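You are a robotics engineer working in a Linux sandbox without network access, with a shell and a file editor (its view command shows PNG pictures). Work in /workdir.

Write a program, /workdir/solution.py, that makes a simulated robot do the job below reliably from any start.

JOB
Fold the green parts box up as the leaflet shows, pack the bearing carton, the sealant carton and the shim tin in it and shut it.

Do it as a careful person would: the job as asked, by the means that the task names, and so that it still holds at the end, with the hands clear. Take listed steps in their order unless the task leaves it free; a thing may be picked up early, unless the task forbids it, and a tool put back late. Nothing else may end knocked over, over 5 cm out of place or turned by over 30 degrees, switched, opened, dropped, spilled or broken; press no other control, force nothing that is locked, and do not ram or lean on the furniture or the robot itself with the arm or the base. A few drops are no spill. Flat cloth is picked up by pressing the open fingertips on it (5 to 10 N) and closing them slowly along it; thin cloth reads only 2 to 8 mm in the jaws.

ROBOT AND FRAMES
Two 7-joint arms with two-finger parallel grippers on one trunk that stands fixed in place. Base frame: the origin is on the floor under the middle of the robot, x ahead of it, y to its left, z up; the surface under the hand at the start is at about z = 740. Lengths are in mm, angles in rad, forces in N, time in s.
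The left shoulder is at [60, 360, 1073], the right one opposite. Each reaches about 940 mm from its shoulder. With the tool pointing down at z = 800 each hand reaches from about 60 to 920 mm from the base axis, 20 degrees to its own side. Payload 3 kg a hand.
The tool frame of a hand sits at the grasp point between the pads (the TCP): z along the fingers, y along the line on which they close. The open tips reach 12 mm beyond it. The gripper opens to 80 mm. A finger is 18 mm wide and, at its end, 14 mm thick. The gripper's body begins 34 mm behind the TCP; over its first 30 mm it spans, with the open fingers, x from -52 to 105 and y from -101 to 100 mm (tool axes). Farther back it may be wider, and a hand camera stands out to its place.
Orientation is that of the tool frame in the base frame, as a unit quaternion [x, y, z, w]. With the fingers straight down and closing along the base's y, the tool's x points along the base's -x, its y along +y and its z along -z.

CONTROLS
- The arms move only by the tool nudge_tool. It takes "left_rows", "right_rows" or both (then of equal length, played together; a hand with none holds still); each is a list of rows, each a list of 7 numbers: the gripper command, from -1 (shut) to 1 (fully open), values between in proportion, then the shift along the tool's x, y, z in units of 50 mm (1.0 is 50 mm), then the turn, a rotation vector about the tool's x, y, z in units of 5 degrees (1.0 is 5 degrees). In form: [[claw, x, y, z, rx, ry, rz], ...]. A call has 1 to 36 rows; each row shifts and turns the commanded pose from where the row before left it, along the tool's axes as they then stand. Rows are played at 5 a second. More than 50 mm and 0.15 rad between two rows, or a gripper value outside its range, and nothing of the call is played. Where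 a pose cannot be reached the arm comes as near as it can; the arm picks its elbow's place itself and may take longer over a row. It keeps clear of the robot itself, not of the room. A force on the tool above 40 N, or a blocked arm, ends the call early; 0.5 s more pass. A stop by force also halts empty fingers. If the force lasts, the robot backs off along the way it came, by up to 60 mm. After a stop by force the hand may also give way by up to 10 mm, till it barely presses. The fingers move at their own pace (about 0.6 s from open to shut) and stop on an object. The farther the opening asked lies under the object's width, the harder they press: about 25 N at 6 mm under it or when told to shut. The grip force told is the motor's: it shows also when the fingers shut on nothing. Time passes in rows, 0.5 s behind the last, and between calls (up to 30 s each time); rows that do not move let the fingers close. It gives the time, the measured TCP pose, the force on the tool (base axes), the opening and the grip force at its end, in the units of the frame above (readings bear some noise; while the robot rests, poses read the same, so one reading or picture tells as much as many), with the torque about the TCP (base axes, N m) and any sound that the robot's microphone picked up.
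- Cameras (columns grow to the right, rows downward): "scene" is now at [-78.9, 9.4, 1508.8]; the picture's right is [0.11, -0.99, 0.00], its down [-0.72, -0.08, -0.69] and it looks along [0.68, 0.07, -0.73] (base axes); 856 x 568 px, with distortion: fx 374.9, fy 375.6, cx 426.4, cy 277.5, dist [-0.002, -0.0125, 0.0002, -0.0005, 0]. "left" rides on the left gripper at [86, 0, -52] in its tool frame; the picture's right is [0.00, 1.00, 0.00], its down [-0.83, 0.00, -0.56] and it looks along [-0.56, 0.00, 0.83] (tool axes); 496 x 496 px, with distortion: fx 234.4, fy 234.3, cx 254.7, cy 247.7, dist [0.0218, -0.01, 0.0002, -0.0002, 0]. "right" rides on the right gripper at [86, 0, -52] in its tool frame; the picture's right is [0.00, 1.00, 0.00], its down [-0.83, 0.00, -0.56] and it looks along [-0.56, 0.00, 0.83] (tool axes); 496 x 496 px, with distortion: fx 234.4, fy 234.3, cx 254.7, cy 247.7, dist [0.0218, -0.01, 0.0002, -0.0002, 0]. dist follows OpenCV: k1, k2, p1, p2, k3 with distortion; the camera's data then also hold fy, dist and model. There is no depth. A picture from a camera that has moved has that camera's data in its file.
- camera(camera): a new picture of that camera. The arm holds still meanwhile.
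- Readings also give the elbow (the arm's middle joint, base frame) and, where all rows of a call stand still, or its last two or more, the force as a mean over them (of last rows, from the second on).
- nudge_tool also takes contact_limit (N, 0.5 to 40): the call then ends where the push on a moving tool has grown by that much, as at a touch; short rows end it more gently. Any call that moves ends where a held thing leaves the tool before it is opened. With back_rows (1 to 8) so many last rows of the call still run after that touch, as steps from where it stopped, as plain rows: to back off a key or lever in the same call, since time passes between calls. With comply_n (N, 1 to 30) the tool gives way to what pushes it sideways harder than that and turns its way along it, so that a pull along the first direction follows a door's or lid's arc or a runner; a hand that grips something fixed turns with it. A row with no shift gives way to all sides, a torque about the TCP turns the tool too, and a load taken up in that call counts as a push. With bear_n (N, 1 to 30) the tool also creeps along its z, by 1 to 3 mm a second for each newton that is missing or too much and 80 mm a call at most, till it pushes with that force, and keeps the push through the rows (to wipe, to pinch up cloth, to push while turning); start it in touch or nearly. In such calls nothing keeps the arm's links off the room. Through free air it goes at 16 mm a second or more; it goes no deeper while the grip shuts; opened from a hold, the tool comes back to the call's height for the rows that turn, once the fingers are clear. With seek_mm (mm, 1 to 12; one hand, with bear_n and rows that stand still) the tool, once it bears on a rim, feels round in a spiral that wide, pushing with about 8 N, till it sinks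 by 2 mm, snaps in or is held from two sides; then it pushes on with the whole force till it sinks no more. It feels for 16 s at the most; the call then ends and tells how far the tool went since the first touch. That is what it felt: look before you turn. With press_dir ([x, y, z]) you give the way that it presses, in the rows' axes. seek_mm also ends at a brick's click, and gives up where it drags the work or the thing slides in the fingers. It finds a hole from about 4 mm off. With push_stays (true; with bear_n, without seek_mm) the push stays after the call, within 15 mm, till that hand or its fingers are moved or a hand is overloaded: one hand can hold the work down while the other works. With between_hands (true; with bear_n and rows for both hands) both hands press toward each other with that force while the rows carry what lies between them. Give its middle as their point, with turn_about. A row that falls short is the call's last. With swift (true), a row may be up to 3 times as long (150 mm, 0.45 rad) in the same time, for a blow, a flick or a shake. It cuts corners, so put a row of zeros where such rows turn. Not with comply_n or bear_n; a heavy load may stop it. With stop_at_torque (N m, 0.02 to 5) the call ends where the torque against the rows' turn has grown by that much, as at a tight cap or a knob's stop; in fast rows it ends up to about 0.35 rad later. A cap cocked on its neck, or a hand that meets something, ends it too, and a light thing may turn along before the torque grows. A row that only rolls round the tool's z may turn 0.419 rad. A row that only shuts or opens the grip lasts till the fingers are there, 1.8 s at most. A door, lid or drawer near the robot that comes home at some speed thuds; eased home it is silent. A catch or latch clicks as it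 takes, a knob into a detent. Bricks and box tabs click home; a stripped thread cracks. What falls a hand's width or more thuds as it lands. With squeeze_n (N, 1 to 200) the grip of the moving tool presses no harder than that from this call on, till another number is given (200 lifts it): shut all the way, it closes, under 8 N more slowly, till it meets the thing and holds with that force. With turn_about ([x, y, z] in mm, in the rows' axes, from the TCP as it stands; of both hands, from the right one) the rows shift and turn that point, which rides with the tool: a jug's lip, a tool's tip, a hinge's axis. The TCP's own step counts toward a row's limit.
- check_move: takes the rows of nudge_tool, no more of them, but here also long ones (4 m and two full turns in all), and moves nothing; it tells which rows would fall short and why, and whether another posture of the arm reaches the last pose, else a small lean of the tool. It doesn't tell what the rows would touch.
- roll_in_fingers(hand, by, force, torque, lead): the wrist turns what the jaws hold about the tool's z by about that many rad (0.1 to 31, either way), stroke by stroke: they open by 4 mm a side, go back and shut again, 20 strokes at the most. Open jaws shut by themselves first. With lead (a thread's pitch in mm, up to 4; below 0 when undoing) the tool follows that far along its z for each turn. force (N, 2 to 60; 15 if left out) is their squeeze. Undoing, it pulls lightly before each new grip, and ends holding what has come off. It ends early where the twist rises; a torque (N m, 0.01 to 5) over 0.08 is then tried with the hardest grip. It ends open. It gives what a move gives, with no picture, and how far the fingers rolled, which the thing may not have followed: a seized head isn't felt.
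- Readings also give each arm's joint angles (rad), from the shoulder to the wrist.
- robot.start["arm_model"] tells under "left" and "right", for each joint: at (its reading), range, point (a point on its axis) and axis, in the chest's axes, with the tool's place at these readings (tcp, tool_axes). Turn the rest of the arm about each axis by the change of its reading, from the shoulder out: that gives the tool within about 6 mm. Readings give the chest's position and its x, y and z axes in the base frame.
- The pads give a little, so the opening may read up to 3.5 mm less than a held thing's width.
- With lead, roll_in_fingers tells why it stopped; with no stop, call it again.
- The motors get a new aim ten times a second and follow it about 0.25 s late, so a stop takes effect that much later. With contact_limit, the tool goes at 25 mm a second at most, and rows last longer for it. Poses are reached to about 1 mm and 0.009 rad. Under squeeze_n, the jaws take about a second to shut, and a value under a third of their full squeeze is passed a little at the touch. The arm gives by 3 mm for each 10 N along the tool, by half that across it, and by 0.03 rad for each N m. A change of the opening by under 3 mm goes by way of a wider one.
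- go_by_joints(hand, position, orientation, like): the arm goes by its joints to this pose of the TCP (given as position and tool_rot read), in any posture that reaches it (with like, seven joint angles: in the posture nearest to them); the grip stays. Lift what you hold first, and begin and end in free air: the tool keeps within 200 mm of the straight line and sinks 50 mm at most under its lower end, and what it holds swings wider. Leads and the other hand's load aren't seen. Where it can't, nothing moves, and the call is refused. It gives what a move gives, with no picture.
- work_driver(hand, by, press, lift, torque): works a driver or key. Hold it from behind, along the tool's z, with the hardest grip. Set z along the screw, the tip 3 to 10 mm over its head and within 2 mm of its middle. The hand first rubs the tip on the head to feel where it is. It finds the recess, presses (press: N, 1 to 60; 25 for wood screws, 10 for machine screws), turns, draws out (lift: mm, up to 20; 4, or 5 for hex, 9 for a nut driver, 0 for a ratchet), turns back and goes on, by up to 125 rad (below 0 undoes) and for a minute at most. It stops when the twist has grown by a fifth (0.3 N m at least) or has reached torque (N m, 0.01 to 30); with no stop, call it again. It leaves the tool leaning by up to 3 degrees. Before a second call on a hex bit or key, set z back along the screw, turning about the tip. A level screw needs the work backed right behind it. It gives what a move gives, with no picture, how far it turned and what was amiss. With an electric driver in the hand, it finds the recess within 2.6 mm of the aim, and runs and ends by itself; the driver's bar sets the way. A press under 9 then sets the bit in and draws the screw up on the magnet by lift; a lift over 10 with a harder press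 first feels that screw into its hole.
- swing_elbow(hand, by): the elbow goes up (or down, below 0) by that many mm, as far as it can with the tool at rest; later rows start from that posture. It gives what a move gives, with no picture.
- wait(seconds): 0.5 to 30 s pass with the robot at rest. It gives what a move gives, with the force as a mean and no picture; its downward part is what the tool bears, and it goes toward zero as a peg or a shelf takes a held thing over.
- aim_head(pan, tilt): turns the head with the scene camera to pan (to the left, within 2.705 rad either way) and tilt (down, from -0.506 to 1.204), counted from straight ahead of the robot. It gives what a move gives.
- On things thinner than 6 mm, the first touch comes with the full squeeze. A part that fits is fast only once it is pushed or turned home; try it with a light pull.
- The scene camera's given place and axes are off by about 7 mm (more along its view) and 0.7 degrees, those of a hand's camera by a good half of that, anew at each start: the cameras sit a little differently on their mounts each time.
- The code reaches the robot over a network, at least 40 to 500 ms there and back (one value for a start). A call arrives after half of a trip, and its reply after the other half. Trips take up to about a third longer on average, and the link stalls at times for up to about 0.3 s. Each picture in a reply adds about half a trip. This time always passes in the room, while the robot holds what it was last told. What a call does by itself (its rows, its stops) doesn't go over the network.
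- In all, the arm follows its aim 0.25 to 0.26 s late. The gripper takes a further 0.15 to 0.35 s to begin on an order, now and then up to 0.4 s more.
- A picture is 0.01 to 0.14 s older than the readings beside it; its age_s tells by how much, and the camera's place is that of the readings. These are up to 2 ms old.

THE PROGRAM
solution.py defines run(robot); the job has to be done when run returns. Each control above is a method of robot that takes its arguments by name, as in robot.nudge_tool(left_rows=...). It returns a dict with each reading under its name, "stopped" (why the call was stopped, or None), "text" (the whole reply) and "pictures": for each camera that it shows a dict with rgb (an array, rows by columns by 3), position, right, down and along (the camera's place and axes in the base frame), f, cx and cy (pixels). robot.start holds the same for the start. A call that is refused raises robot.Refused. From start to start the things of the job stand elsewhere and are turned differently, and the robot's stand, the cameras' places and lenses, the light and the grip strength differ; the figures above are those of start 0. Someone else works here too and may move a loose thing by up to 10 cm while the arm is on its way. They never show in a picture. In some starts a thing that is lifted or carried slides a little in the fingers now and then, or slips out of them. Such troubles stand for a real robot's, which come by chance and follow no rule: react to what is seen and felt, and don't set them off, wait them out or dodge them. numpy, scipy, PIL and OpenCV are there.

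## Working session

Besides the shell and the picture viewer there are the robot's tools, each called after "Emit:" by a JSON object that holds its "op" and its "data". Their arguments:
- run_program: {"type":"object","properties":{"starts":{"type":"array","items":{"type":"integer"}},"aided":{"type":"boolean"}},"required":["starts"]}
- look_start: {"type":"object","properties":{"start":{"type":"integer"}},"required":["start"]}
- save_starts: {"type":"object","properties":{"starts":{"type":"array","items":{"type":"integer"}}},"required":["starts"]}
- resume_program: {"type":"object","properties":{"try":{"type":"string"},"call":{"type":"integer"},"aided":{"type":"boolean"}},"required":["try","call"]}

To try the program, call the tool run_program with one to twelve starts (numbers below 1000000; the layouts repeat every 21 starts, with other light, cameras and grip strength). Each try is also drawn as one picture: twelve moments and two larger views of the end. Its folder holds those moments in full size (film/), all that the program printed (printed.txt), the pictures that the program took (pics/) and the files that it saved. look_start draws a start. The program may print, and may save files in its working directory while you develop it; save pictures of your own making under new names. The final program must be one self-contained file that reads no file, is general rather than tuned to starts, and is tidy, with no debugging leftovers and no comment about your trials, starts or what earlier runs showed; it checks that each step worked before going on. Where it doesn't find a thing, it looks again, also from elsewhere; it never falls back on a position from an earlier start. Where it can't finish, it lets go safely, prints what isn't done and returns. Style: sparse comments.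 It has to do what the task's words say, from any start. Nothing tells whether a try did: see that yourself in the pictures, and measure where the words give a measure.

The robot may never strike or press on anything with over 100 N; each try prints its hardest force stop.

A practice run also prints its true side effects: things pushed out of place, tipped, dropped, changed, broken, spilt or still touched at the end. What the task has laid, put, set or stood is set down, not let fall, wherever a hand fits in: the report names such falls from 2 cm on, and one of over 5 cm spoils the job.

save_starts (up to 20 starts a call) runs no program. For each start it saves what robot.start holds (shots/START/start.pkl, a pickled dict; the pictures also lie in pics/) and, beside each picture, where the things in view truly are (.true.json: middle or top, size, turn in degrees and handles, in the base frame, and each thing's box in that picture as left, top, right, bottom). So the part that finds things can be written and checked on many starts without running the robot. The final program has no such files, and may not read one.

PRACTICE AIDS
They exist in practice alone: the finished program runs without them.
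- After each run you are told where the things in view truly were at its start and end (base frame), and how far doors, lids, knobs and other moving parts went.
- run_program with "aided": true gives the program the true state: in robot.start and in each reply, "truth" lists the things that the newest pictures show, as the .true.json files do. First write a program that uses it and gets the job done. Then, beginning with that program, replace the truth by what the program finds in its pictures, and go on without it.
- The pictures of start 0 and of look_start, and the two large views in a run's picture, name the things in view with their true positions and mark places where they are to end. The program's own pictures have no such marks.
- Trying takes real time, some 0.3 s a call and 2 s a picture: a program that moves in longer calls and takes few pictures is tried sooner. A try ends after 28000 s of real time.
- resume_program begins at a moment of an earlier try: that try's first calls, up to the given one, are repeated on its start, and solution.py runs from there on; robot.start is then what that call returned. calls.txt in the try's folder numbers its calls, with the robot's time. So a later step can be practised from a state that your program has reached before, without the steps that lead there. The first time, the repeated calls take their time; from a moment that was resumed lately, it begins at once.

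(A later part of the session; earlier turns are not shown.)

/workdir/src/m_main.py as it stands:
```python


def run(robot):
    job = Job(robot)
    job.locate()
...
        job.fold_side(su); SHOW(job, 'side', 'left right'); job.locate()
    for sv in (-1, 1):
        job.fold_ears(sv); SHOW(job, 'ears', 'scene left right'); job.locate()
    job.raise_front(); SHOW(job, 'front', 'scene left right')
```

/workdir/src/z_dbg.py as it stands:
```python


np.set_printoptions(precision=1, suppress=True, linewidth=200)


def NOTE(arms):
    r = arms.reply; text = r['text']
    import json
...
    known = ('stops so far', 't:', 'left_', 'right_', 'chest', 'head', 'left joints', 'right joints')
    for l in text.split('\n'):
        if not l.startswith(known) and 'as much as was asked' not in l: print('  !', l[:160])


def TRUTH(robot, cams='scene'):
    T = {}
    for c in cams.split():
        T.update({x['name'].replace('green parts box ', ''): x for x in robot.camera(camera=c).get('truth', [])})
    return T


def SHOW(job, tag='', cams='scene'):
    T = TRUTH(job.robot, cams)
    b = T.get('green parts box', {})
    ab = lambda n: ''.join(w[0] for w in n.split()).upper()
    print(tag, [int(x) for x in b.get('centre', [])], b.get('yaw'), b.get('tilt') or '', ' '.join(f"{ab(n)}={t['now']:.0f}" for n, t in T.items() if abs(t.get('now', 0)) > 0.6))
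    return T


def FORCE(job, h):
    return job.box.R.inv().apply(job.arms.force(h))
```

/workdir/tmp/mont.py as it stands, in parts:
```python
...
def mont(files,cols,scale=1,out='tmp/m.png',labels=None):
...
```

```bash
cd /workdir; ls; cat build.sh; wc -l src/*; cat src/a_core.py
```

```text
__pycache__
build.sh
pics
runs
shots
solution.py
src
start0
tmp
cd /workdir; cat src/a_core.py src/c_fold.py src/m_main.py src/z_dbg.py > solution.py; python3 -m py_compile solution.py
  167 src/a_core.py
  168 src/c_fold.py
   11 src/m_main.py
   31 src/z_dbg.py
  377 total
import cv2
import numpy as np
from scipy.optimize import least_squares
from scipy.spatial.transform import Rotation as Rot

TABLE = 740.0
TIP = 12.5
HANDS = ('left', 'right')
SHOULDER = {'left': np.array([60.0, 360.0]), 'right': np.array([60.0, -360.0])}
YAW_MID = {'left': -65.0, 'right': 65.0}
DOWN = Rot.from_quat([0, 1, 0, 0])
UP = np.array([0.0, 0.0, 1.0])


class Trouble(Exception):
    pass


def vec(*a):
    return np.array(a, float)


def turn(axis, deg):
    return Rot.from_rotvec(np.radians(deg) * np.asarray(axis, float))


def wrap(deg, mid=0.0, span=360.0):
    return (deg - mid + span / 2) % span - span / 2 + mid


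def cosd(deg):
    return np.cos(np.radians(deg))


def sind(deg):
    return np.sin(np.radians(deg))


def attitude(yaw, lean=(0, 0)):
    """Fingers down, turned by yaw, with the wrist leant toward the level vector lean (degrees)."""
    return turn((-lean[1], lean[0], 0), 1) * turn(UP, yaw) * DOWN


def yaw_and_lean(hand, R):
    back = -R.apply(UP)
    side = np.hypot(back[0], back[1])
    lean = back[:2] / max(side, 1e-9) * np.degrees(np.arctan2(side, back[2]))
    x = (attitude(0, lean) * DOWN.inv()).inv().apply(-R.apply([1, 0, 0]))
    return wrap(np.degrees(np.arctan2(x[1], x[0])), YAW_MID[hand]), lean


def tip_drop(R, width=0):
    """How far the lowest corner of the fingers lies under the TCP."""
    return max(-R.apply([x, y, TIP])[2] for x in (-9, 9) for y in (-width / 2 - 14, width / 2 + 14))


class Frame:
    """Level frame on the table. For the box: u across, v toward the lid, origin under the floor's middle."""

    def __init__(self, x, y, yaw):
        self.origin = vec(x, y, TABLE)
        self.yaw = yaw
        self.R = turn(UP, yaw)

    def point(self, u, v, z=0):
        return self.origin + self.R.apply([u, v, z])

    def way(self, u, v, z=0):
        return self.R.apply([u, v, z])

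    def local(self, p):
        return self.R.inv().apply(p - self.origin)

    def tool(self, yaw, lean_u=0, lean_v=0):
        return self.R * attitude(yaw, (lean_u, lean_v))


class Arms:
    """Moves the hands through poses given in the base frame."""

    def __init__(self, robot):
        self.robot = robot
        self.reply = robot.start
        self.width = {h: float(np.clip(self.opening(h), 0, 80)) for h in HANDS}
        self.aim = {h: self.pose(h) for h in HANDS}
        self.readings = {h: 1 for h in HANDS}

    def pose(self, hand):
        return vec(*self.reply[hand + '_position']), Rot.from_quat(self.reply[hand + '_tool_rot'])

    def force(self, hand):
        return vec(*self.reply[hand + '_force'])

    def opening(self, hand):
        return self.reply[hand + '_grip_width']

    def play(self, paths, step=40, press=None, free=False, **options):
        """paths: for each hand equally many (position, orientation[, opening]). True if all was played."""
        rows = {h: [] for h in paths}
        trail = {h: [self.aim[h]] for h in paths}
        for goals in zip(*paths.values()):
            n = 1
            for h, (p, R, *_) in zip(paths, goals):
                p0, R0 = trail[h][-1]
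                n = max(n, np.linalg.norm(p - p0) / step - 1e-6, (R0.inv() * R).magnitude() / 0.14)
            n = int(np.ceil(n))
            for h, (p, R, *width) in zip(paths, goals):
                p0, R0 = trail[h][-1]
                if width:
                    self.width[h] = width[0]
                spin = (R0.inv() * R).as_rotvec() / n
                for i in range(1, n + 1):
                    shift = trail[h][-1][1].inv().apply((p - p0) / n)
                    rows[h].append([float(x) for x in (self.width[h] / 40 - 1, *shift / 50, *np.degrees(spin) / 5)])
                    trail[h].append((p0 + (p - p0) * i / n, R0 * Rot.from_rotvec(spin * i)))
        first = next(iter(paths))
        if press is not None:
            options['press_dir'] = self.aim[first][1].inv().apply(press).tolist()
        for i in range(0, len(rows[first]), 36):
            self.reply = self.robot.nudge_tool(**{h + '_rows': rows[h][i:i + 36] for h in paths}, **options)
            text = self.reply['text']
            NOTE(self)
            cut = bool(self.reply['stopped']) or 'out of reach' in text
            for h in paths:
                self.aim[h] = trail[h][min(i + 36, len(rows[h]))]
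                if cut and 'as much as was asked' not in text:
                    self.aim[h], self.readings[h] = self.pose(h), 0
                elif cut or 'bear_n' in options:
                    self.aim[h], self.readings[h] = (self.pose(h)[0], self.aim[h][1]), 0
                elif free and np.linalg.norm(self.force(h)) < 2.5:
                    self.resync(h)
            if cut:
                return False
        return True

    def resync(self, hand):
        """In free air the readings scatter about the commanded pose, so their mean is taken for it."""
        self.readings[hand] = min(self.readings[hand] + 1, 4)
        (p, R), (p1, R1), k = self.aim[hand], self.pose(hand), 1 / self.readings[hand]
        self.aim[hand] = (p + k * (p1 - p), R * Rot.from_rotvec(k * (R.inv() * R1).as_rotvec()))

    def go(self, hand, p, R=None, width=None, **options):
        R = self.aim[hand][1] if R is None else R
        return self.play({hand: [(p, R, self.width[hand] if width is None else width)]}, **options)

    def shift(self, hand, d, **options):
        return self.go(hand, self.aim[hand][0] + d, **options)

    def stay(self, hand, rows=3, width=None, **options):
        return self.play({hand: [(*self.aim[hand], self.width[hand] if width is None else width)] * rows}, **options)

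    def flight(self, hand, p, R, width, over):
        p0, R0 = self.aim[hand]
        a, b = (vec(q[0], q[1], max(q[2], TABLE + TIP + over)) for q in (p0, p))
        (yaw0, lean0), (yaw1, lean1) = yaw_and_lean(hand, R0), yaw_and_lean(hand, R)
        path = [(a, R0, self.width[hand])]
        for t in (1 / 3, 2 / 3, 1):
            path.append((a + t * (b - a), attitude(yaw0 + t * (yaw1 - yaw0), lean0 + t * (lean1 - lean0)), width))
        return path + [(p, R, width)]

    def fly(self, goals, over=95, **options):
        """Up, across and down to the goals (position, orientation, opening) of one hand or both."""
        return self.play({h: self.flight(h, *goal, over) for h, goal in goals.items()}, free=True, **options)

    def touch(self, hand, d, force=3):
        """Creep along d; True if something was met."""
        return not self.shift(hand, d, step=1.5, contact_limit=force)
```

```bash
cd /workdir; cat src/c_fold.py src/m_main.py src/z_dbg.py; ls runs; ls tmp
```

```text
FINGER = np.array([(x, y * max(14, 14 - (z + 7) * 2 / 3), z) for x in (-9, 9) for y in (-1, 1) for z in np.arange(TIP, -26, -2)])


class Pusher:
    """Poses of the shut fingers at a crease: r is measured outward from it, z up from the table."""

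    def __init__(self, origin, out, along, R, drift=0):
        self.origin, self.out, self.along, self.R, self.drift = origin, out, along, R, drift

    def pose(self, r, z, roll=15, skew=0, corner=1):
        Q = turn(np.cross(UP, self.along), roll) * turn(np.cross(self.along, self.out), skew)
        side = corner * 14 * self.along
        return self.origin + r * self.out + z * UP + side - Q.apply(side - 9 * self.out - TIP * UP), Q * self.R, 0

    def on_flap(self, length, angle):
        r = length - 10
        if angle < 75:
            p, R, _ = self.pose(length * cosd(angle) - 2, length * sind(angle) - 12)
        else:
            p, R, _ = self.pose(r * cosd(angle), 1.5 + r * sind(angle) - 1.5 * cosd(angle))
        return p + np.interp(angle, [55, 90], [0, self.drift]) * self.along, R, 0


def arc(start, end, step=7):
    return np.linspace(start, end, int(abs(end - start) / step) + 2)[1:]


class Job:
    def __init__(self, robot):
        self.robot = robot
        self.arms = Arms(robot)
        self.box = None

    def locate(self, cams='scene'):
        T = TRUTH(self.robot, cams)
        if 'green parts box' not in T:
            T = TRUTH(self.robot, 'left right')
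        b = T['green parts box']
        self.box = Frame(*b['centre'][:2], b['yaw'])

    def hold(self, hand, u, v, R, force=28, draw=0.1):
        arms, drop = self.arms, tip_drop(R)
        arms.fly({hand: (self.box.point(u, v, drop + 12), R, 0)})
        p = self.box.point(u, v, drop + 3)
        arms.go(hand, p, R, step=4.5)
        # The arm gives outward under load; drawing it in cancels that.
        inward = np.append(SHOULDER[hand] - p[:2], 0)
        inward *= draw * force / np.linalg.norm(inward)
        arms.play({hand: [(p + inward * min(i / 4, 1), R) for i in range(9)]}, press=-UP, bear_n=force, push_stays=True)
        print('  hold', FORCE(self, hand))

    def let_go(self, hand):
        p, R = self.arms.aim[hand]
        self.arms.play({hand: [(p + 15 * UP, R), (p + 95 * UP, R)]}, free=True)

    def prise(self, hand, pusher, length, height, force=7):
        """Lift a flat flap by its edge: one corner of the fingertip starts it, the other steps under."""
        arms = self.arms
        arms.fly({hand: pusher.pose(length + 7, 8, 0, 5, -1)})
        arms.play({hand: [pusher.pose(length + 6, 2, 0, 5, -1)]}, step=3, free=True)
        arms.play({hand: [pusher.pose(length + 5, 0, 0, 5, -1), pusher.pose(length, 0, 0, 5, -1)]}, step=2.5)

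        def reach(z):
            return np.sqrt(length ** 2 - z ** 2)
        path = [pusher.pose(length, 0, 0, 5, -1)] * 6
        path += [pusher.pose(reach(z), z, np.degrees(np.arcsin(z / 28)), 5, -1) for z in np.linspace(0, 7.2, 7)[1:]]
        path += [pusher.pose(reach(7.2), 7.2, 15, skew, -1) for skew in (2.5, 0)]
        path += [pusher.pose(reach(7.2), 0, 15, skew) for skew in (-2.5, -5)]
        path += [pusher.pose(reach(z), z - 7.2, 15, -5) for z in np.linspace(9, height, 16)]
        arms.play({hand: path}, press=-pusher.out, bear_n=force)
        print('  prise', FORCE(self, hand), self.box.R.inv().apply(arms.pose(hand)[0] - path[-1][0]))

    def heave(self, hand, pusher, length, start, end, force, under=1.5):
        """Take a flap that stands a little off the table further up, with the finger well under its edge."""
        arms = self.arms
        arms.play({hand: [pusher.pose(length - 1, 12), pusher.pose(length + 4, under + 4), pusher.pose(length + 2, under)]}, step=8, free=True)
        SHOW(self, '  rest', hand)
        path = [pusher.pose(length * cosd(a), under + length * (sind(a) - sind(start))) for a in np.linspace(start, end, 20)]
        arms.play({hand: path[:1]}, step=2)
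        arms.play({hand: path[:1] * 6 + path[1:]}, press=-pusher.out, bear_n=force)
        SHOW(self, '  heave %s %s' % (FORCE(self, hand), self.box.R.inv().apply(arms.pose(hand)[0] - path[-1][0])), hand)

    def fold_flap(self, hand, pusher, length, top):
        arms = self.arms
        self.prise(hand, pusher, length, 0.66 * length, 8)
        self.heave(hand, pusher, length, 14, 55, 6.5)
        arms.play({hand: [pusher.on_flap(length, a) for a in arc(56, top)]})
        SHOW(self, '  top %s' % FORCE(self, hand), hand)
        arms.play({hand: [pusher.on_flap(length, a) for a in arc(top, 75, 10)] + [pusher.on_flap(length, 50)]})
        arms.shift(hand, 55 * UP, free=True)

    def carry(self, goal):
        """Take the flat blank by its two ends and slide it to the goal."""
        arms = self.arms

        def ends(box, gap, z):
            goals = {}
            for hand, v, yaw in (('left', 386 + gap, -90), ('right', -217.5 - gap, 90)):
                R = box.tool(yaw, -15)
                goals[hand] = (box.point(10, v, z + tip_drop(R)), R, 0)
            return goals
        box = self.box
        arms.fly(ends(box, 10, 10))
        arms.play({h: [g] for h, g in ends(box, 10, 2).items()}, step=4, free=True)
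        arms.play({h: [ends(box, 8, -0.5)[h], ends(box, -2.5, -0.5)[h]] for h in HANDS}, step=3)
        print('  squeeze', FORCE(self, 'left'), FORCE(self, 'right'))
        way = goal.origin - box.origin
        n = int(np.linalg.norm(way) / 12 + abs(goal.yaw - box.yaw) / 2) + 2
        frames = [Frame(*(box.origin + t * way)[:2], box.yaw + t * (goal.yaw - box.yaw)) for t in np.linspace(0, 1, n)[1:]]
        arms.play({h: [ends(f, -2.5, -0.5)[h] for f in frames] for h in HANDS})
        print('  carried', FORCE(self, 'left'), FORCE(self, 'right'))
        arms.play({h: [ends(goal, 5, 0)[h]] for h in HANDS}, step=3)
        arms.play({h: [ends(goal, 8, 95)[h]] for h in HANDS}, free=True)

    def fold_side(self, su):
        box = self.box
        hand, other = HANDS if su > 0 else HANDS[::-1]
        yaws = {'left': -180, 'right': 0}
        self.arms.fly({hand: (box.point(su * 160, su * 60, 110), box.tool(yaws[hand]), 0)})
        if su > 0:
            self.hold(other, -30, -48, box.tool(0, 0, -20))
        else:
            self.hold(other, 30, 42, box.tool(-180, 14, 17), draw=0.16)
        pusher = Pusher(box.point(su * 91.5, su * 25), box.way(su, 0), box.way(0, su), box.tool(yaws[hand]), 20)
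        self.fold_flap(hand, pusher, 53, 157)
        self.let_go(other)

    def fold_ear(self, hand, su, sv, R, top):
        box, arms = self.box, self.arms
        finger = (box.R.inv() * R).apply(FINGER)
        height = 26 + tip_drop(R)
        finger = finger[finger[:, 2] + height < 54]

        def at(angle, spare=0, lift=0):
            lift -= np.interp(angle, [110, 140], [0, 11])
            up = turn((0, 1, 0), su * (15 - 9 * cosd(angle))).apply(UP)
            swing = turn(up, su * sv * angle)
            along, out = swing.apply([0, sv, 0]), swing.apply(np.cross([0, su, 0], up))
            p = vec(su * 91.5, sv * 93, 1.5) + 42 * along
            p += (1.5 + spare - (finger @ out).min()) * out
            return box.point(*(p + up * (height + min(lift, 0) - p[2]) / up[2] + max(lift, 0) * UP)), R, 0
        arms.fly({hand: at(0, 20)})
        arms.play({hand: [at(a) for a in arc(0, top, 10)]})
        SHOW(self, '  ear %s' % FORCE(self, hand), hand)
        arms.play({hand: [at(a) for a in arc(top, 50, 12)] + [at(50, 0, 65)]}, free=True)

    def fold_ears(self, sv):
        box = self.box
        hand, other = HANDS if sv > 0 else HANDS[::-1]
        self.arms.fly({hand: (box.point(0, sv * 150, 110), box.tool(0 if sv > 0 else 90), 0)})
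        self.hold(other, 0, -sv * 175, box.tool(sv * 90), 10)
        for su in (1, -1):
            self.fold_ear(hand, su, sv, box.tool(*{(1, -1): (150, -13, -7), (-1, -1): (150,)}.get((su, sv), (0,))), 160)
        self.let_go(other)

    def raise_front(self):
        box, arms = self.box, self.arms
        arms.fly({'right': (box.point(0, -230, 110), box.tool(90), 0)})
        self.hold('left', 0, 50, box.tool(0), 22)
        pusher = Pusher(box.point(0, -96.5), box.way(0, -1), box.way(-1, 0), box.tool(90))
        self.prise('right', pusher, 111, 72, 4)
        self.heave('right', pusher, 111, 13, 55, 3.5, 6)
        arms.play({'right': [pusher.pose(110 * cosd(a) - 1.5, 110 * sind(a) - 20) for a in arc(56, 102, 5)]})
        SHOW(self, '  top %s' % FORCE(self, 'right'), 'right scene')
        arms.play({'right': [pusher.pose(110 * cosd(a), 110 * sind(a) - 20) for a in arc(100, 45, 8)] + [pusher.pose(105, 100)]})
        self.let_go('left')


def run(robot):
    job = Job(robot)
    job.locate()
    job.carry(Frame(640, 130, -2)); SHOW(job, 'carried'); job.locate()
    for su in (-1, 1):
        job.fold_side(su); SHOW(job, 'side', 'left right'); job.locate()
    for sv in (-1, 1):
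        job.fold_ears(sv); SHOW(job, 'ears', 'scene left right'); job.locate()
    job.raise_front(); SHOW(job, 'front', 'scene left right')


np.set_printoptions(precision=1, suppress=True, linewidth=200)


def NOTE(arms):
    r = arms.reply; text = r['text']
    import json
    open('log.txt', 'a').write(json.dumps({k: (v if isinstance(v, (str, float, int, type(None))) else list(v)) for k, v in r.items() if k not in ('pictures', 'truth', 'chest axes')}) + '\n')
    known = ('stops so far', 't:', 'left_', 'right_', 'chest', 'head', 'left joints', 'right joints')
    for l in text.split('\n'):
        if not l.startswith(known) and 'as much as was asked' not in l: print('  !', l[:160])


def TRUTH(robot, cams='scene'):
    T = {}
    for c in cams.split():
        T.update({x['name'].replace('green parts box ', ''): x for x in robot.camera(camera=c).get('truth', [])})
    return T


def SHOW(job, tag='', cams='scene'):
    T = TRUTH(job.robot, cams)
    b = T.get('green parts box', {})
    ab = lambda n: ''.join(w[0] for w in n.split()).upper()
    print(tag, [int(x) for x in b.get('centre', [])], b.get('yaw'), b.get('tilt') or '', ' '.join(f"{ab(n)}={t['now']:.0f}" for n, t in T.items() if abs(t.get('now', 0)) > 0.6))
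    return T


def FORCE(job, h):
    return job.box.R.inv().apply(job.arms.force(h))
002_start0
003_start10
004_start10
005_start10
006_start10
007_start10
008_start10
009_start10
010_start10
011_start10
012_start10
013_start10
014_start10
015_start10
016_start10
017_start10
018_start10
019_start10
020_start10
a.py
e.py
kin.py
lib0.py
m.png
m2.png
mont.py
vis.py
```

```bash
cd /workdir; ls runs/020_start10 runs/020_start10/pics runs/020_start10/film; cat runs/020_start10/printed.txt; cat runs/020_start10/calls.txt | cut -c1-150 | tail -60; cat tmp/mont.py tmp/vis.py; cat tmp/kin.py
```

```text
runs/020_start10:
calls.txt
film
film.png
log.txt
pics
printed.txt
solution.py

runs/020_start10/film:
00_0s.png
01_12s.png
02_22s.png
03_48s.png
04_66s.png
05_91s.png
06_120s.png
07_141s.png
08_161s.png
09_179s.png
10_215s.png
11_223s.png

runs/020_start10/pics:
000_left.json
000_left.png
000_right.json
000_right.png
000_scene.json
000_scene.png
001_scene.json
001_scene.png
010_scene.json
010_scene.png
011_scene.json
011_scene.png
024_right.json
024_right.png
028_right.json
028_right.png
030_right.json
030_right.png
035_left.json
035_left.png
036_right.json
036_right.png
037_scene.json
037_scene.png
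050_left.json
050_left.png
054_left.json
054_left.png
056_left.json
056_left.png
061_left.json
061_left.png
062_right.json
062_right.png
063_scene.json
063_scene.png
072_right.json
072_right.png
077_right.json
077_right.png
081_scene.json
081_scene.png
082_left.json
082_left.png
083_right.json
083_right.png
084_scene.json
084_scene.png
093_left.json
093_left.png
098_left.json
098_left.png
101_scene.json
101_scene.png
102_left.json
102_left.png
103_right.json
103_right.png
104_scene.json
104_scene.png
116_right.json
116_right.png
119_right.json
119_right.png
122_right.json
122_right.png
123_scene.json
123_scene.png
126_scene.json
126_scene.png
127_left.json
127_left.png
128_right.json
128_right.png
  squeeze [0.4 3.8 1.3] [ 1.2 -4.1  1.4]
  carried [-0.3  6.  -0.3] [-0.9 -3.7  2. ]
carried [640, 130, 741] -2.0  
  hold [-0.6 -2.  29.9]
  prise [-6.2 -0.5 -1.4] [ 0.2 -0.8 -1.7]
  rest [642, 129, 741] -1.0  LS=16
  heave [-4.2 -1.4 -1.3] [-0.9 -0.4 -0.9] [642, 129, 741] -1.0  LS=52
  top [-3.6 -0.  12.7] [644, 128, 741] 1.0  LS=142 LFE=-16 LBE=-16
side [641, 128, 741] 1.0  LS=75 LFE=-4 LBE=-4
  hold [-5.2 -2.3 28.2]
  prise [ 5.4 -0.7 -2. ] [0.5 0.7 0.1]
  rest [641, 129, 741] 2.0  RS=16 LS=74 LFE=-4 LBE=-4
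  heave [ 3.9 -0.9 -2. ] [ 0.4  0.1 -1.4] [641, 129, 741] 2.0  RS=55 LS=74 LFE=-4 LBE=-4
  top [ 0.9 -1.6 14.5] [640, 130, 741] 2.0  RS=142 RBE=-14 LS=74 LFE=-4 RFE=-14 LBE=-4
side [638, 128, 741] 2.0  RS=74 LS=74 LFE=-4 RBE=-3 RFE=-3 LBE=-4
  hold [-1.8  1.1  9.9]
  ear [ 0.2 -1.  -0.1] [634, 133, 741] 1.0  RFE=164 RS=68 RBE=-3 LBE=-4 WT=1 IW=1
  ear [ 1.3 -0.8 -0.7] [644, 142, 741] 4.0  LFE=166 LS=66 LBE=-4 RBE=-3 WT=1 IW=1
ears [644, 142, 742] 4.0  LFE=88 LBE=-4 WT=1 IW=1 RBE=-3 LS=66
  hold [ 0.6 -0.1 10. ]
  ear [-0.  -0.6  0.6] [638, 141, 741] 5.0  RBE=167 RS=70 RFE=87 LFE=88 LS=66 LBE=-4
  ! stopped in row 9 (left hand): the force on the tool passed its limit at 40 N (the readings are from after the stop); the commanded pose is now the measured one
  ear [-0.3  1.2  0.8] [718, 83, 742] 2.0  LBE=-1 LFE=96 LS=14 RFE=87 RS=68
ears [715, 91, 742] -2.0  LFE=86 LBE=-2 RFE=87 LS=39 RS=68
  hold [-3.8  2.3 22.1]
  prise [-0.7 -1.8 -2. ] [-2.1 -3.4 -0.3]
  rest [716, 91, 741] -2.0  RBE=88 FW=7 RS=68 LS=39 LBE=-2 RFE=87 LFE=86
  heave [-0.6 -1.2 -0.3] [  1.1 -14.5   0.1] [716, 91, 741] -2.0  IW=8 WT=9 RBE=88 FW=37 RS=68 LS=39 RFE=87 LBE=-2 LFE=86
  top [ 2.5 -0.9  3.1] [716, 91, 741] -2.0  IW=16 WT=37 FW=82 RBE=88 RFE=89 LFE=99 RS=68 LS=39 LBE=-2
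front [715, 91, 741] -2.0  IW=6 WT=17 RBE=88 FW=41 RS=68 LS=39 LBE=-2 RFE=87 LFE=88
47 100.8 s nudge_tool
48 102.4 s nudge_tool
49 102.8 s camera
50 103.3 s camera
51 103.8 s camera
52 107.6 s nudge_tool
53 112.4 s nudge_tool
54 113.8 s nudge_tool
55 116.6 s nudge_tool
56 120.0 s nudge_tool
57 124.3 s nudge_tool
58 124.7 s camera
59 128.1 s nudge_tool
60 130.7 s nudge_tool
61 135.0 s nudge_tool
62 135.3 s camera
63 138.8 s nudge_tool
64 140.2 s nudge_tool
65 140.5 s camera
66 141.1 s camera
67 141.6 s camera
68 142.2 s camera
69 146.1 s nudge_tool
70 149.5 s nudge_tool
71 150.8 s nudge_tool
72 153.4 s nudge_tool
73 156.2 s nudge_tool
74 160.5 s nudge_tool
75 160.9 s camera
76 165.0 s nudge_tool
77 167.9 s nudge_tool
78 172.3 s nudge_tool
79 172.6 s camera
80 176.0 s nudge_tool
81 177.5 s nudge_tool
82 177.8 s camera
83 178.4 s camera
84 178.9 s camera
85 179.4 s camera
86 181.6 s nudge_tool
87 184.4 s nudge_tool
88 185.9 s nudge_tool
89 188.6 s nudge_tool
90 190.8 s nudge_tool
91 192.2 s nudge_tool
92 193.7 s nudge_tool
93 200.9 s nudge_tool
94 203.8 s nudge_tool
95 204.1 s camera
96 205.7 s nudge_tool
97 211.5 s nudge_tool
98 211.9 s camera
99 214.9 s nudge_tool
100 215.2 s camera
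101 215.8 s camera
102 219.4 s nudge_tool
103 221.0 s nudge_tool
104 221.4 s camera
105 221.9 s camera
106 222.4 s camera
import cv2,numpy as np,sys
def mont(files,cols,scale=1,out='tmp/m.png',labels=None):
    ims=[cv2.imread(f) if isinstance(f,str) else f for f in files]
    ims=[cv2.resize(i,None,fx=scale,fy=scale,interpolation=cv2.INTER_AREA if scale<1 else cv2.INTER_CUBIC) for i in ims]
    h=max(i.shape[0] for i in ims);w=max(i.shape[1] for i in ims)
    rows=(len(ims)+cols-1)//cols
    M=np.zeros((rows*h,cols*w,3),np.uint8)
    for k,i in enumerate(ims):
        M[k//cols*h:k//cols*h+i.shape[0],k%cols*w:k%cols*w+i.shape[1]]=i
        cv2.putText(M,str(labels[k] if labels else k),(k%cols*w+3,k//cols*h+16),0,0.55,(0,0,255),2)
    cv2.imwrite(out,M)
import cv2,json,numpy as np
def load(p):
    c=json.load(open(p+'.json')); c['rgb']=cv2.imread(p+'.png')[...,::-1].copy(); return c
def proj(c,P):
    d=P-np.array(c['position']); z=d@c['along']; x=d@c['right']/z; y=d@c['down']/z
    k1,k2,p1,p2,_=c['dist']; r=x*x+y*y; s=1+k1*r+k2*r*r
    return (c['f']*(x*s+2*p1*x*y+p2*(r+2*x*x))+c['cx']).astype(np.float32),(c['fy']*(y*s+p1*(r+2*y*y)+2*p2*x*y)+c['cy']).astype(np.float32)
import numpy as np
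from scipy.spatial.transform import Rotation as Rot
from scipy.optimize import least_squares
DH=[(0,0,0),(0,0,-90),(0,316,90),(82.5,0,90),(-82.5,384,-90),(0,0,90),(88,0,90)]
LO=np.array([-2.86,-1.73,-2.86,-3.037,-2.86,0.018,-2.86]);HI=np.array([2.86,1.73,2.86,-0.105,2.86,3.717,2.86])
def fk(q):
    T=np.eye(4); T[:3,3]=[60,-360,1073]; out=[]
    for (a,d,al),t in zip(DH,q):
        al=np.radians(al); c,s,ca,sa=np.cos(t),np.sin(t),np.cos(al),np.sin(al)
        T=T@np.array([[c,-s,0,a],[s*ca,c*ca,-sa,-sa*d],[s*sa,c*sa,ca,ca*d],[0,0,0,1]]); out.append(T)
    H=np.eye(4); H[:3,:3]=Rot.from_euler('z',135,degrees=True).as_matrix(); H[2,3]=207
    return out+[T@H]
M=np.diag([1,-1,1.])
SPH={4:[(0,55,0,60),(0,75,0,60),(0,0,-220,60),(0,50,-180,50),(0,80,-140,32),(0,85,-110,32),(0,90,-80,32),(0,95,-50,32)],
     5:[(0,0,0,55),(88,35,0,50),(88,-10,0,50)],6:[(0,0,70,48),(40,40,85,25)],
     7:[(0,y,z,24) for y in(-80,-40,0,40,80) for z in(-56,-80)]+[(88,0,-62,22),(55,0,-70,16),(-38,0,-66,22),(0,0,0,15)],3:[(0,0,20,55),(-80,95,0,60),(0,0,60,55)]}
def ik(h,p,R,q3=0):
    R=R.as_matrix(); p=np.array(p,float)
    if h=='left': p=M@p; R=M@R@M
    def f(q):
        T=fk(q)[-1]
        return np.r_[T[:3,3]-p,300*Rot.from_matrix(R.T@T[:3,:3]).as_rotvec(),3*(q[2]-q3)]
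    best=None
    for q7 in(0.8,-1.5,2.5):
        r=least_squares(f,[0.5,0.8,0,-1.3,0,2.1,q7],bounds=(LO,HI))
        if best is None or r.cost<best.cost: best=r
        if r.cost<1: break
    return best.x,np.linalg.norm(f(best.x)[:6])
def spheres(h,q):
    F=fk(q); S=np.array([np.r_[F[k][:3,:3]@s[:3]+F[k][:3,3],s[3],k] for k in SPH for s in np.array(SPH[k],float)])
    if h=='left': S[:,1]*=-1
    return S
def clear(L,R,q3=0):
    ql,el=ik("left",*L[:2],q3); qr,er=ik("right",*R[:2],q3); a,b=spheres('left',ql),spheres('right',qr)
    D=np.linalg.norm(a[:,None,:3]-b[None,:,:3],axis=2)-a[:,None,3]-b[None,:,3]
    i,j=np.unravel_index(D.argmin(),D.shape)
    return 'gap %4.0f (%d-%d) err %.0f %.0f q4 %.2f %.2f q7 %.1f %.1f'%(D.min(),a[i,4]+1,b[j,4]+1,el,er,ql[3],qr[3],ql[6],qr[6])
```

View /workdir/start0/pics/000_scene.png

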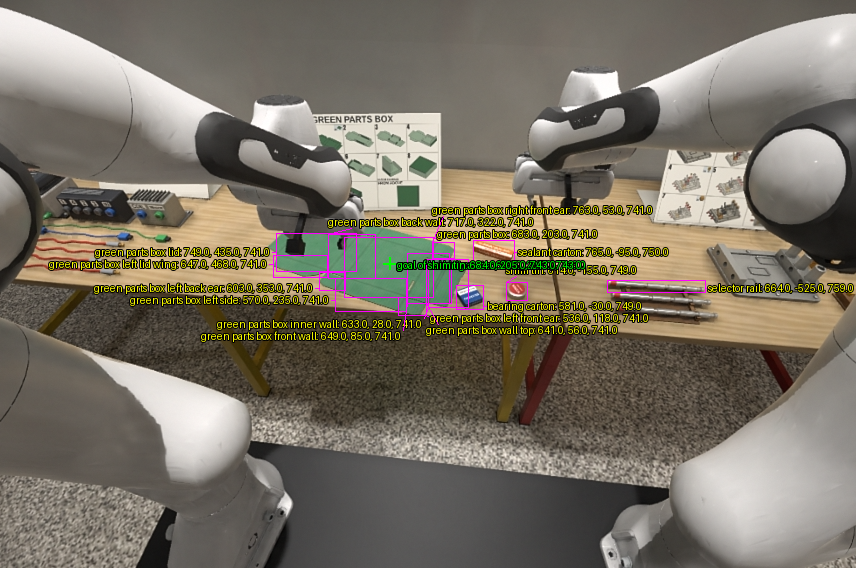

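```bash
cd /workdir; python3 -c "
import sys; sys.path.insert(0,'tmp')
from mont import mont
d='runs/020_start10/pics/'
mont([d+x+'.png' for x in ['082_left','083_right','093_left','098_left','119_right','122_right']],3,1)
"; ls pics | head -30; ls shots/10 shots/10/pics; cat shots/10/pics/000_scene.true.json | head -c 5000
```

```text
shots/10:
pics
start.pkl

shots/10/pics:
000_left.json
000_left.png
000_left.true.json
000_right.json
000_right.png
000_right.true.json
000_scene.json
000_scene.png
000_scene.true.json
{"time_s": 0.0, "things": [{"name": "green parts box", "centre": [645.0, 199.0, 741.0], "size": [183.0, 193.0, 3.0], "yaw": -2.0, "tilt": 0, "foot_top_z": [740.0, 743.0], "box": [329, 274, 419, 334]}, {"name": "bearing carton", "centre": [709.0, -209.0, 749.0], "size": [52.0, 52.0, 19.0], "yaw": -118.0, "tilt": 0, "foot_top_z": [740.0, 759.0], "box": [525, 276, 553, 300]}, {"name": "green parts box inside", "top": [645.0, 200.0, 743.0], "size": [156.0, 156.0], "yaw": -2.0}, {"name": "sealant carton", "centre": [870.0, -15.0, 750.0], "size": [115.0, 32.0, 21.0], "yaw": 166.0, "tilt": 0, "foot_top_z": [740.0, 761.0], "box": [452, 230, 473, 261]}, {"name": "shim tin", "centre": [820.0, -253.0, 749.0], "size": [53.0, 53.0, 19.0], "yaw": -165.0, "tilt": 0, "foot_top_z": [740.0, 759.0], "box": [540, 251, 560, 269]}, {"name": "green parts box left side", "centre": [527.0, 203.0, 741.0], "moves": "turns", "axis": [0.04, 1.0, 0.0], "pivot": [554.0, 202.0, 741.0], "now": -0.0, "shut_open": [90.0, 0.0], "box": [324, 327, 409, 352]}, {"name": "green parts box left back ear", "centre": [532.0, 325.0, 741.0], "handles": [[543.0, 348.0, 741.0]], "moves": "turns", "axis": [1.0, -0.04, 0.0], "pivot": [530.0, 296.0, 741.0], "now": 0.0, "shut_open": [90.0, 0.0], "box": [301,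 326, 330, 345]}, {"name": "green parts box left front ear", "centre": [523.0, 81.0, 741.0], "handles": [[533.0, 58.0, 741.0]], "moves": "turns", "axis": [-1.0, 0.04, 0.0], "pivot": [523.0, 110.0, 741.0], "now": -0.0, "shut_open": [90.0, 0.0], "box": [405, 334, 434, 352]}, {"name": "green parts box back wall", "centre": [650.0, 322.0, 741.0], "moves": "turns", "axis": [1.0, -0.04, 0.0], "pivot": [649.0, 295.0, 741.0], "now": -0.0, "shut_open": [90.0, 0.0], "box": [308, 273, 347, 328]}, {"name": "green parts box front wall", "centre": [641.0, 76.0, 741.0], "moves": "turns", "axis": [-1.0, 0.04, 0.0], "pivot": [642.0, 102.0, 741.0], "now": -0.0, "shut_open": [90.0, 0.0], "box": [409, 278, 439, 335]}, {"name": "green parts box left lid wing", "centre": [546.0, 447.0, 741.0], "handles": [[531.0, 460.0, 741.0]], "moves": "turns", "axis": [0.04, 1.0, 0.0], "pivot": [567.0, 443.0, 741.0], "now": 0.0, "shut_open": [90.0, 0.0], "box": [237, 318, 306, 338]}, {"name": "green parts box wall top", "centre": [640.0, 46.0, 741.0], "moves": "turns", "axis": [-1.0, 0.04, 0.0], "pivot": [640.0, 49.0, 741.0], "now": -0.0, "shut_open": [90.0, 0.0], "box": [432, 281, 442, 334]}, {"name": "green parts box inner wall", "centre": [639.0, 16.0, 741.0], "handles": [[638.0, -2.0, 741.0]], "moves": "turns", "axis": [-1.0, 0.04, 0.0], "pivot": [640.0, 42.0, 741.0], "now": -0.0, "shut_open": [90.0, 0.0], "box": [435, 281, 462, 335]}, {"name": "green parts box lid", "centre": [654.0, 440.0, 741.0], "moves": "turns", "axis": [1.0, -0.04, 0.0], "pivot": [651.0, 348.0, 741.0], "now": 0.0, "shut_open": [90.0, 0.0], "box": [235, 270, 328, 324]}, {"name": "green parts box right side", "centre": [763.0, 195.0, 741.0], "moves": "turns", "axis": [-0.04, -1.0, 0.0], "pivot": [737.0, 196.0, 741.0], "now": 0.0, "shut_open":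 [90.0, 0.0], "box": [349, 261, 420, 279]}, {"name": "green parts box right back ear", "centre": [768.0, 317.0, 741.0], "handles": [[764.0, 340.0, 741.0]], "moves": "turns", "axis": [1.0, -0.04, 0.0], "pivot": [767.0, 288.0, 741.0], "now": 0.0, "shut_open": [90.0, 0.0], "box": [328, 261, 353, 274]}]}
```

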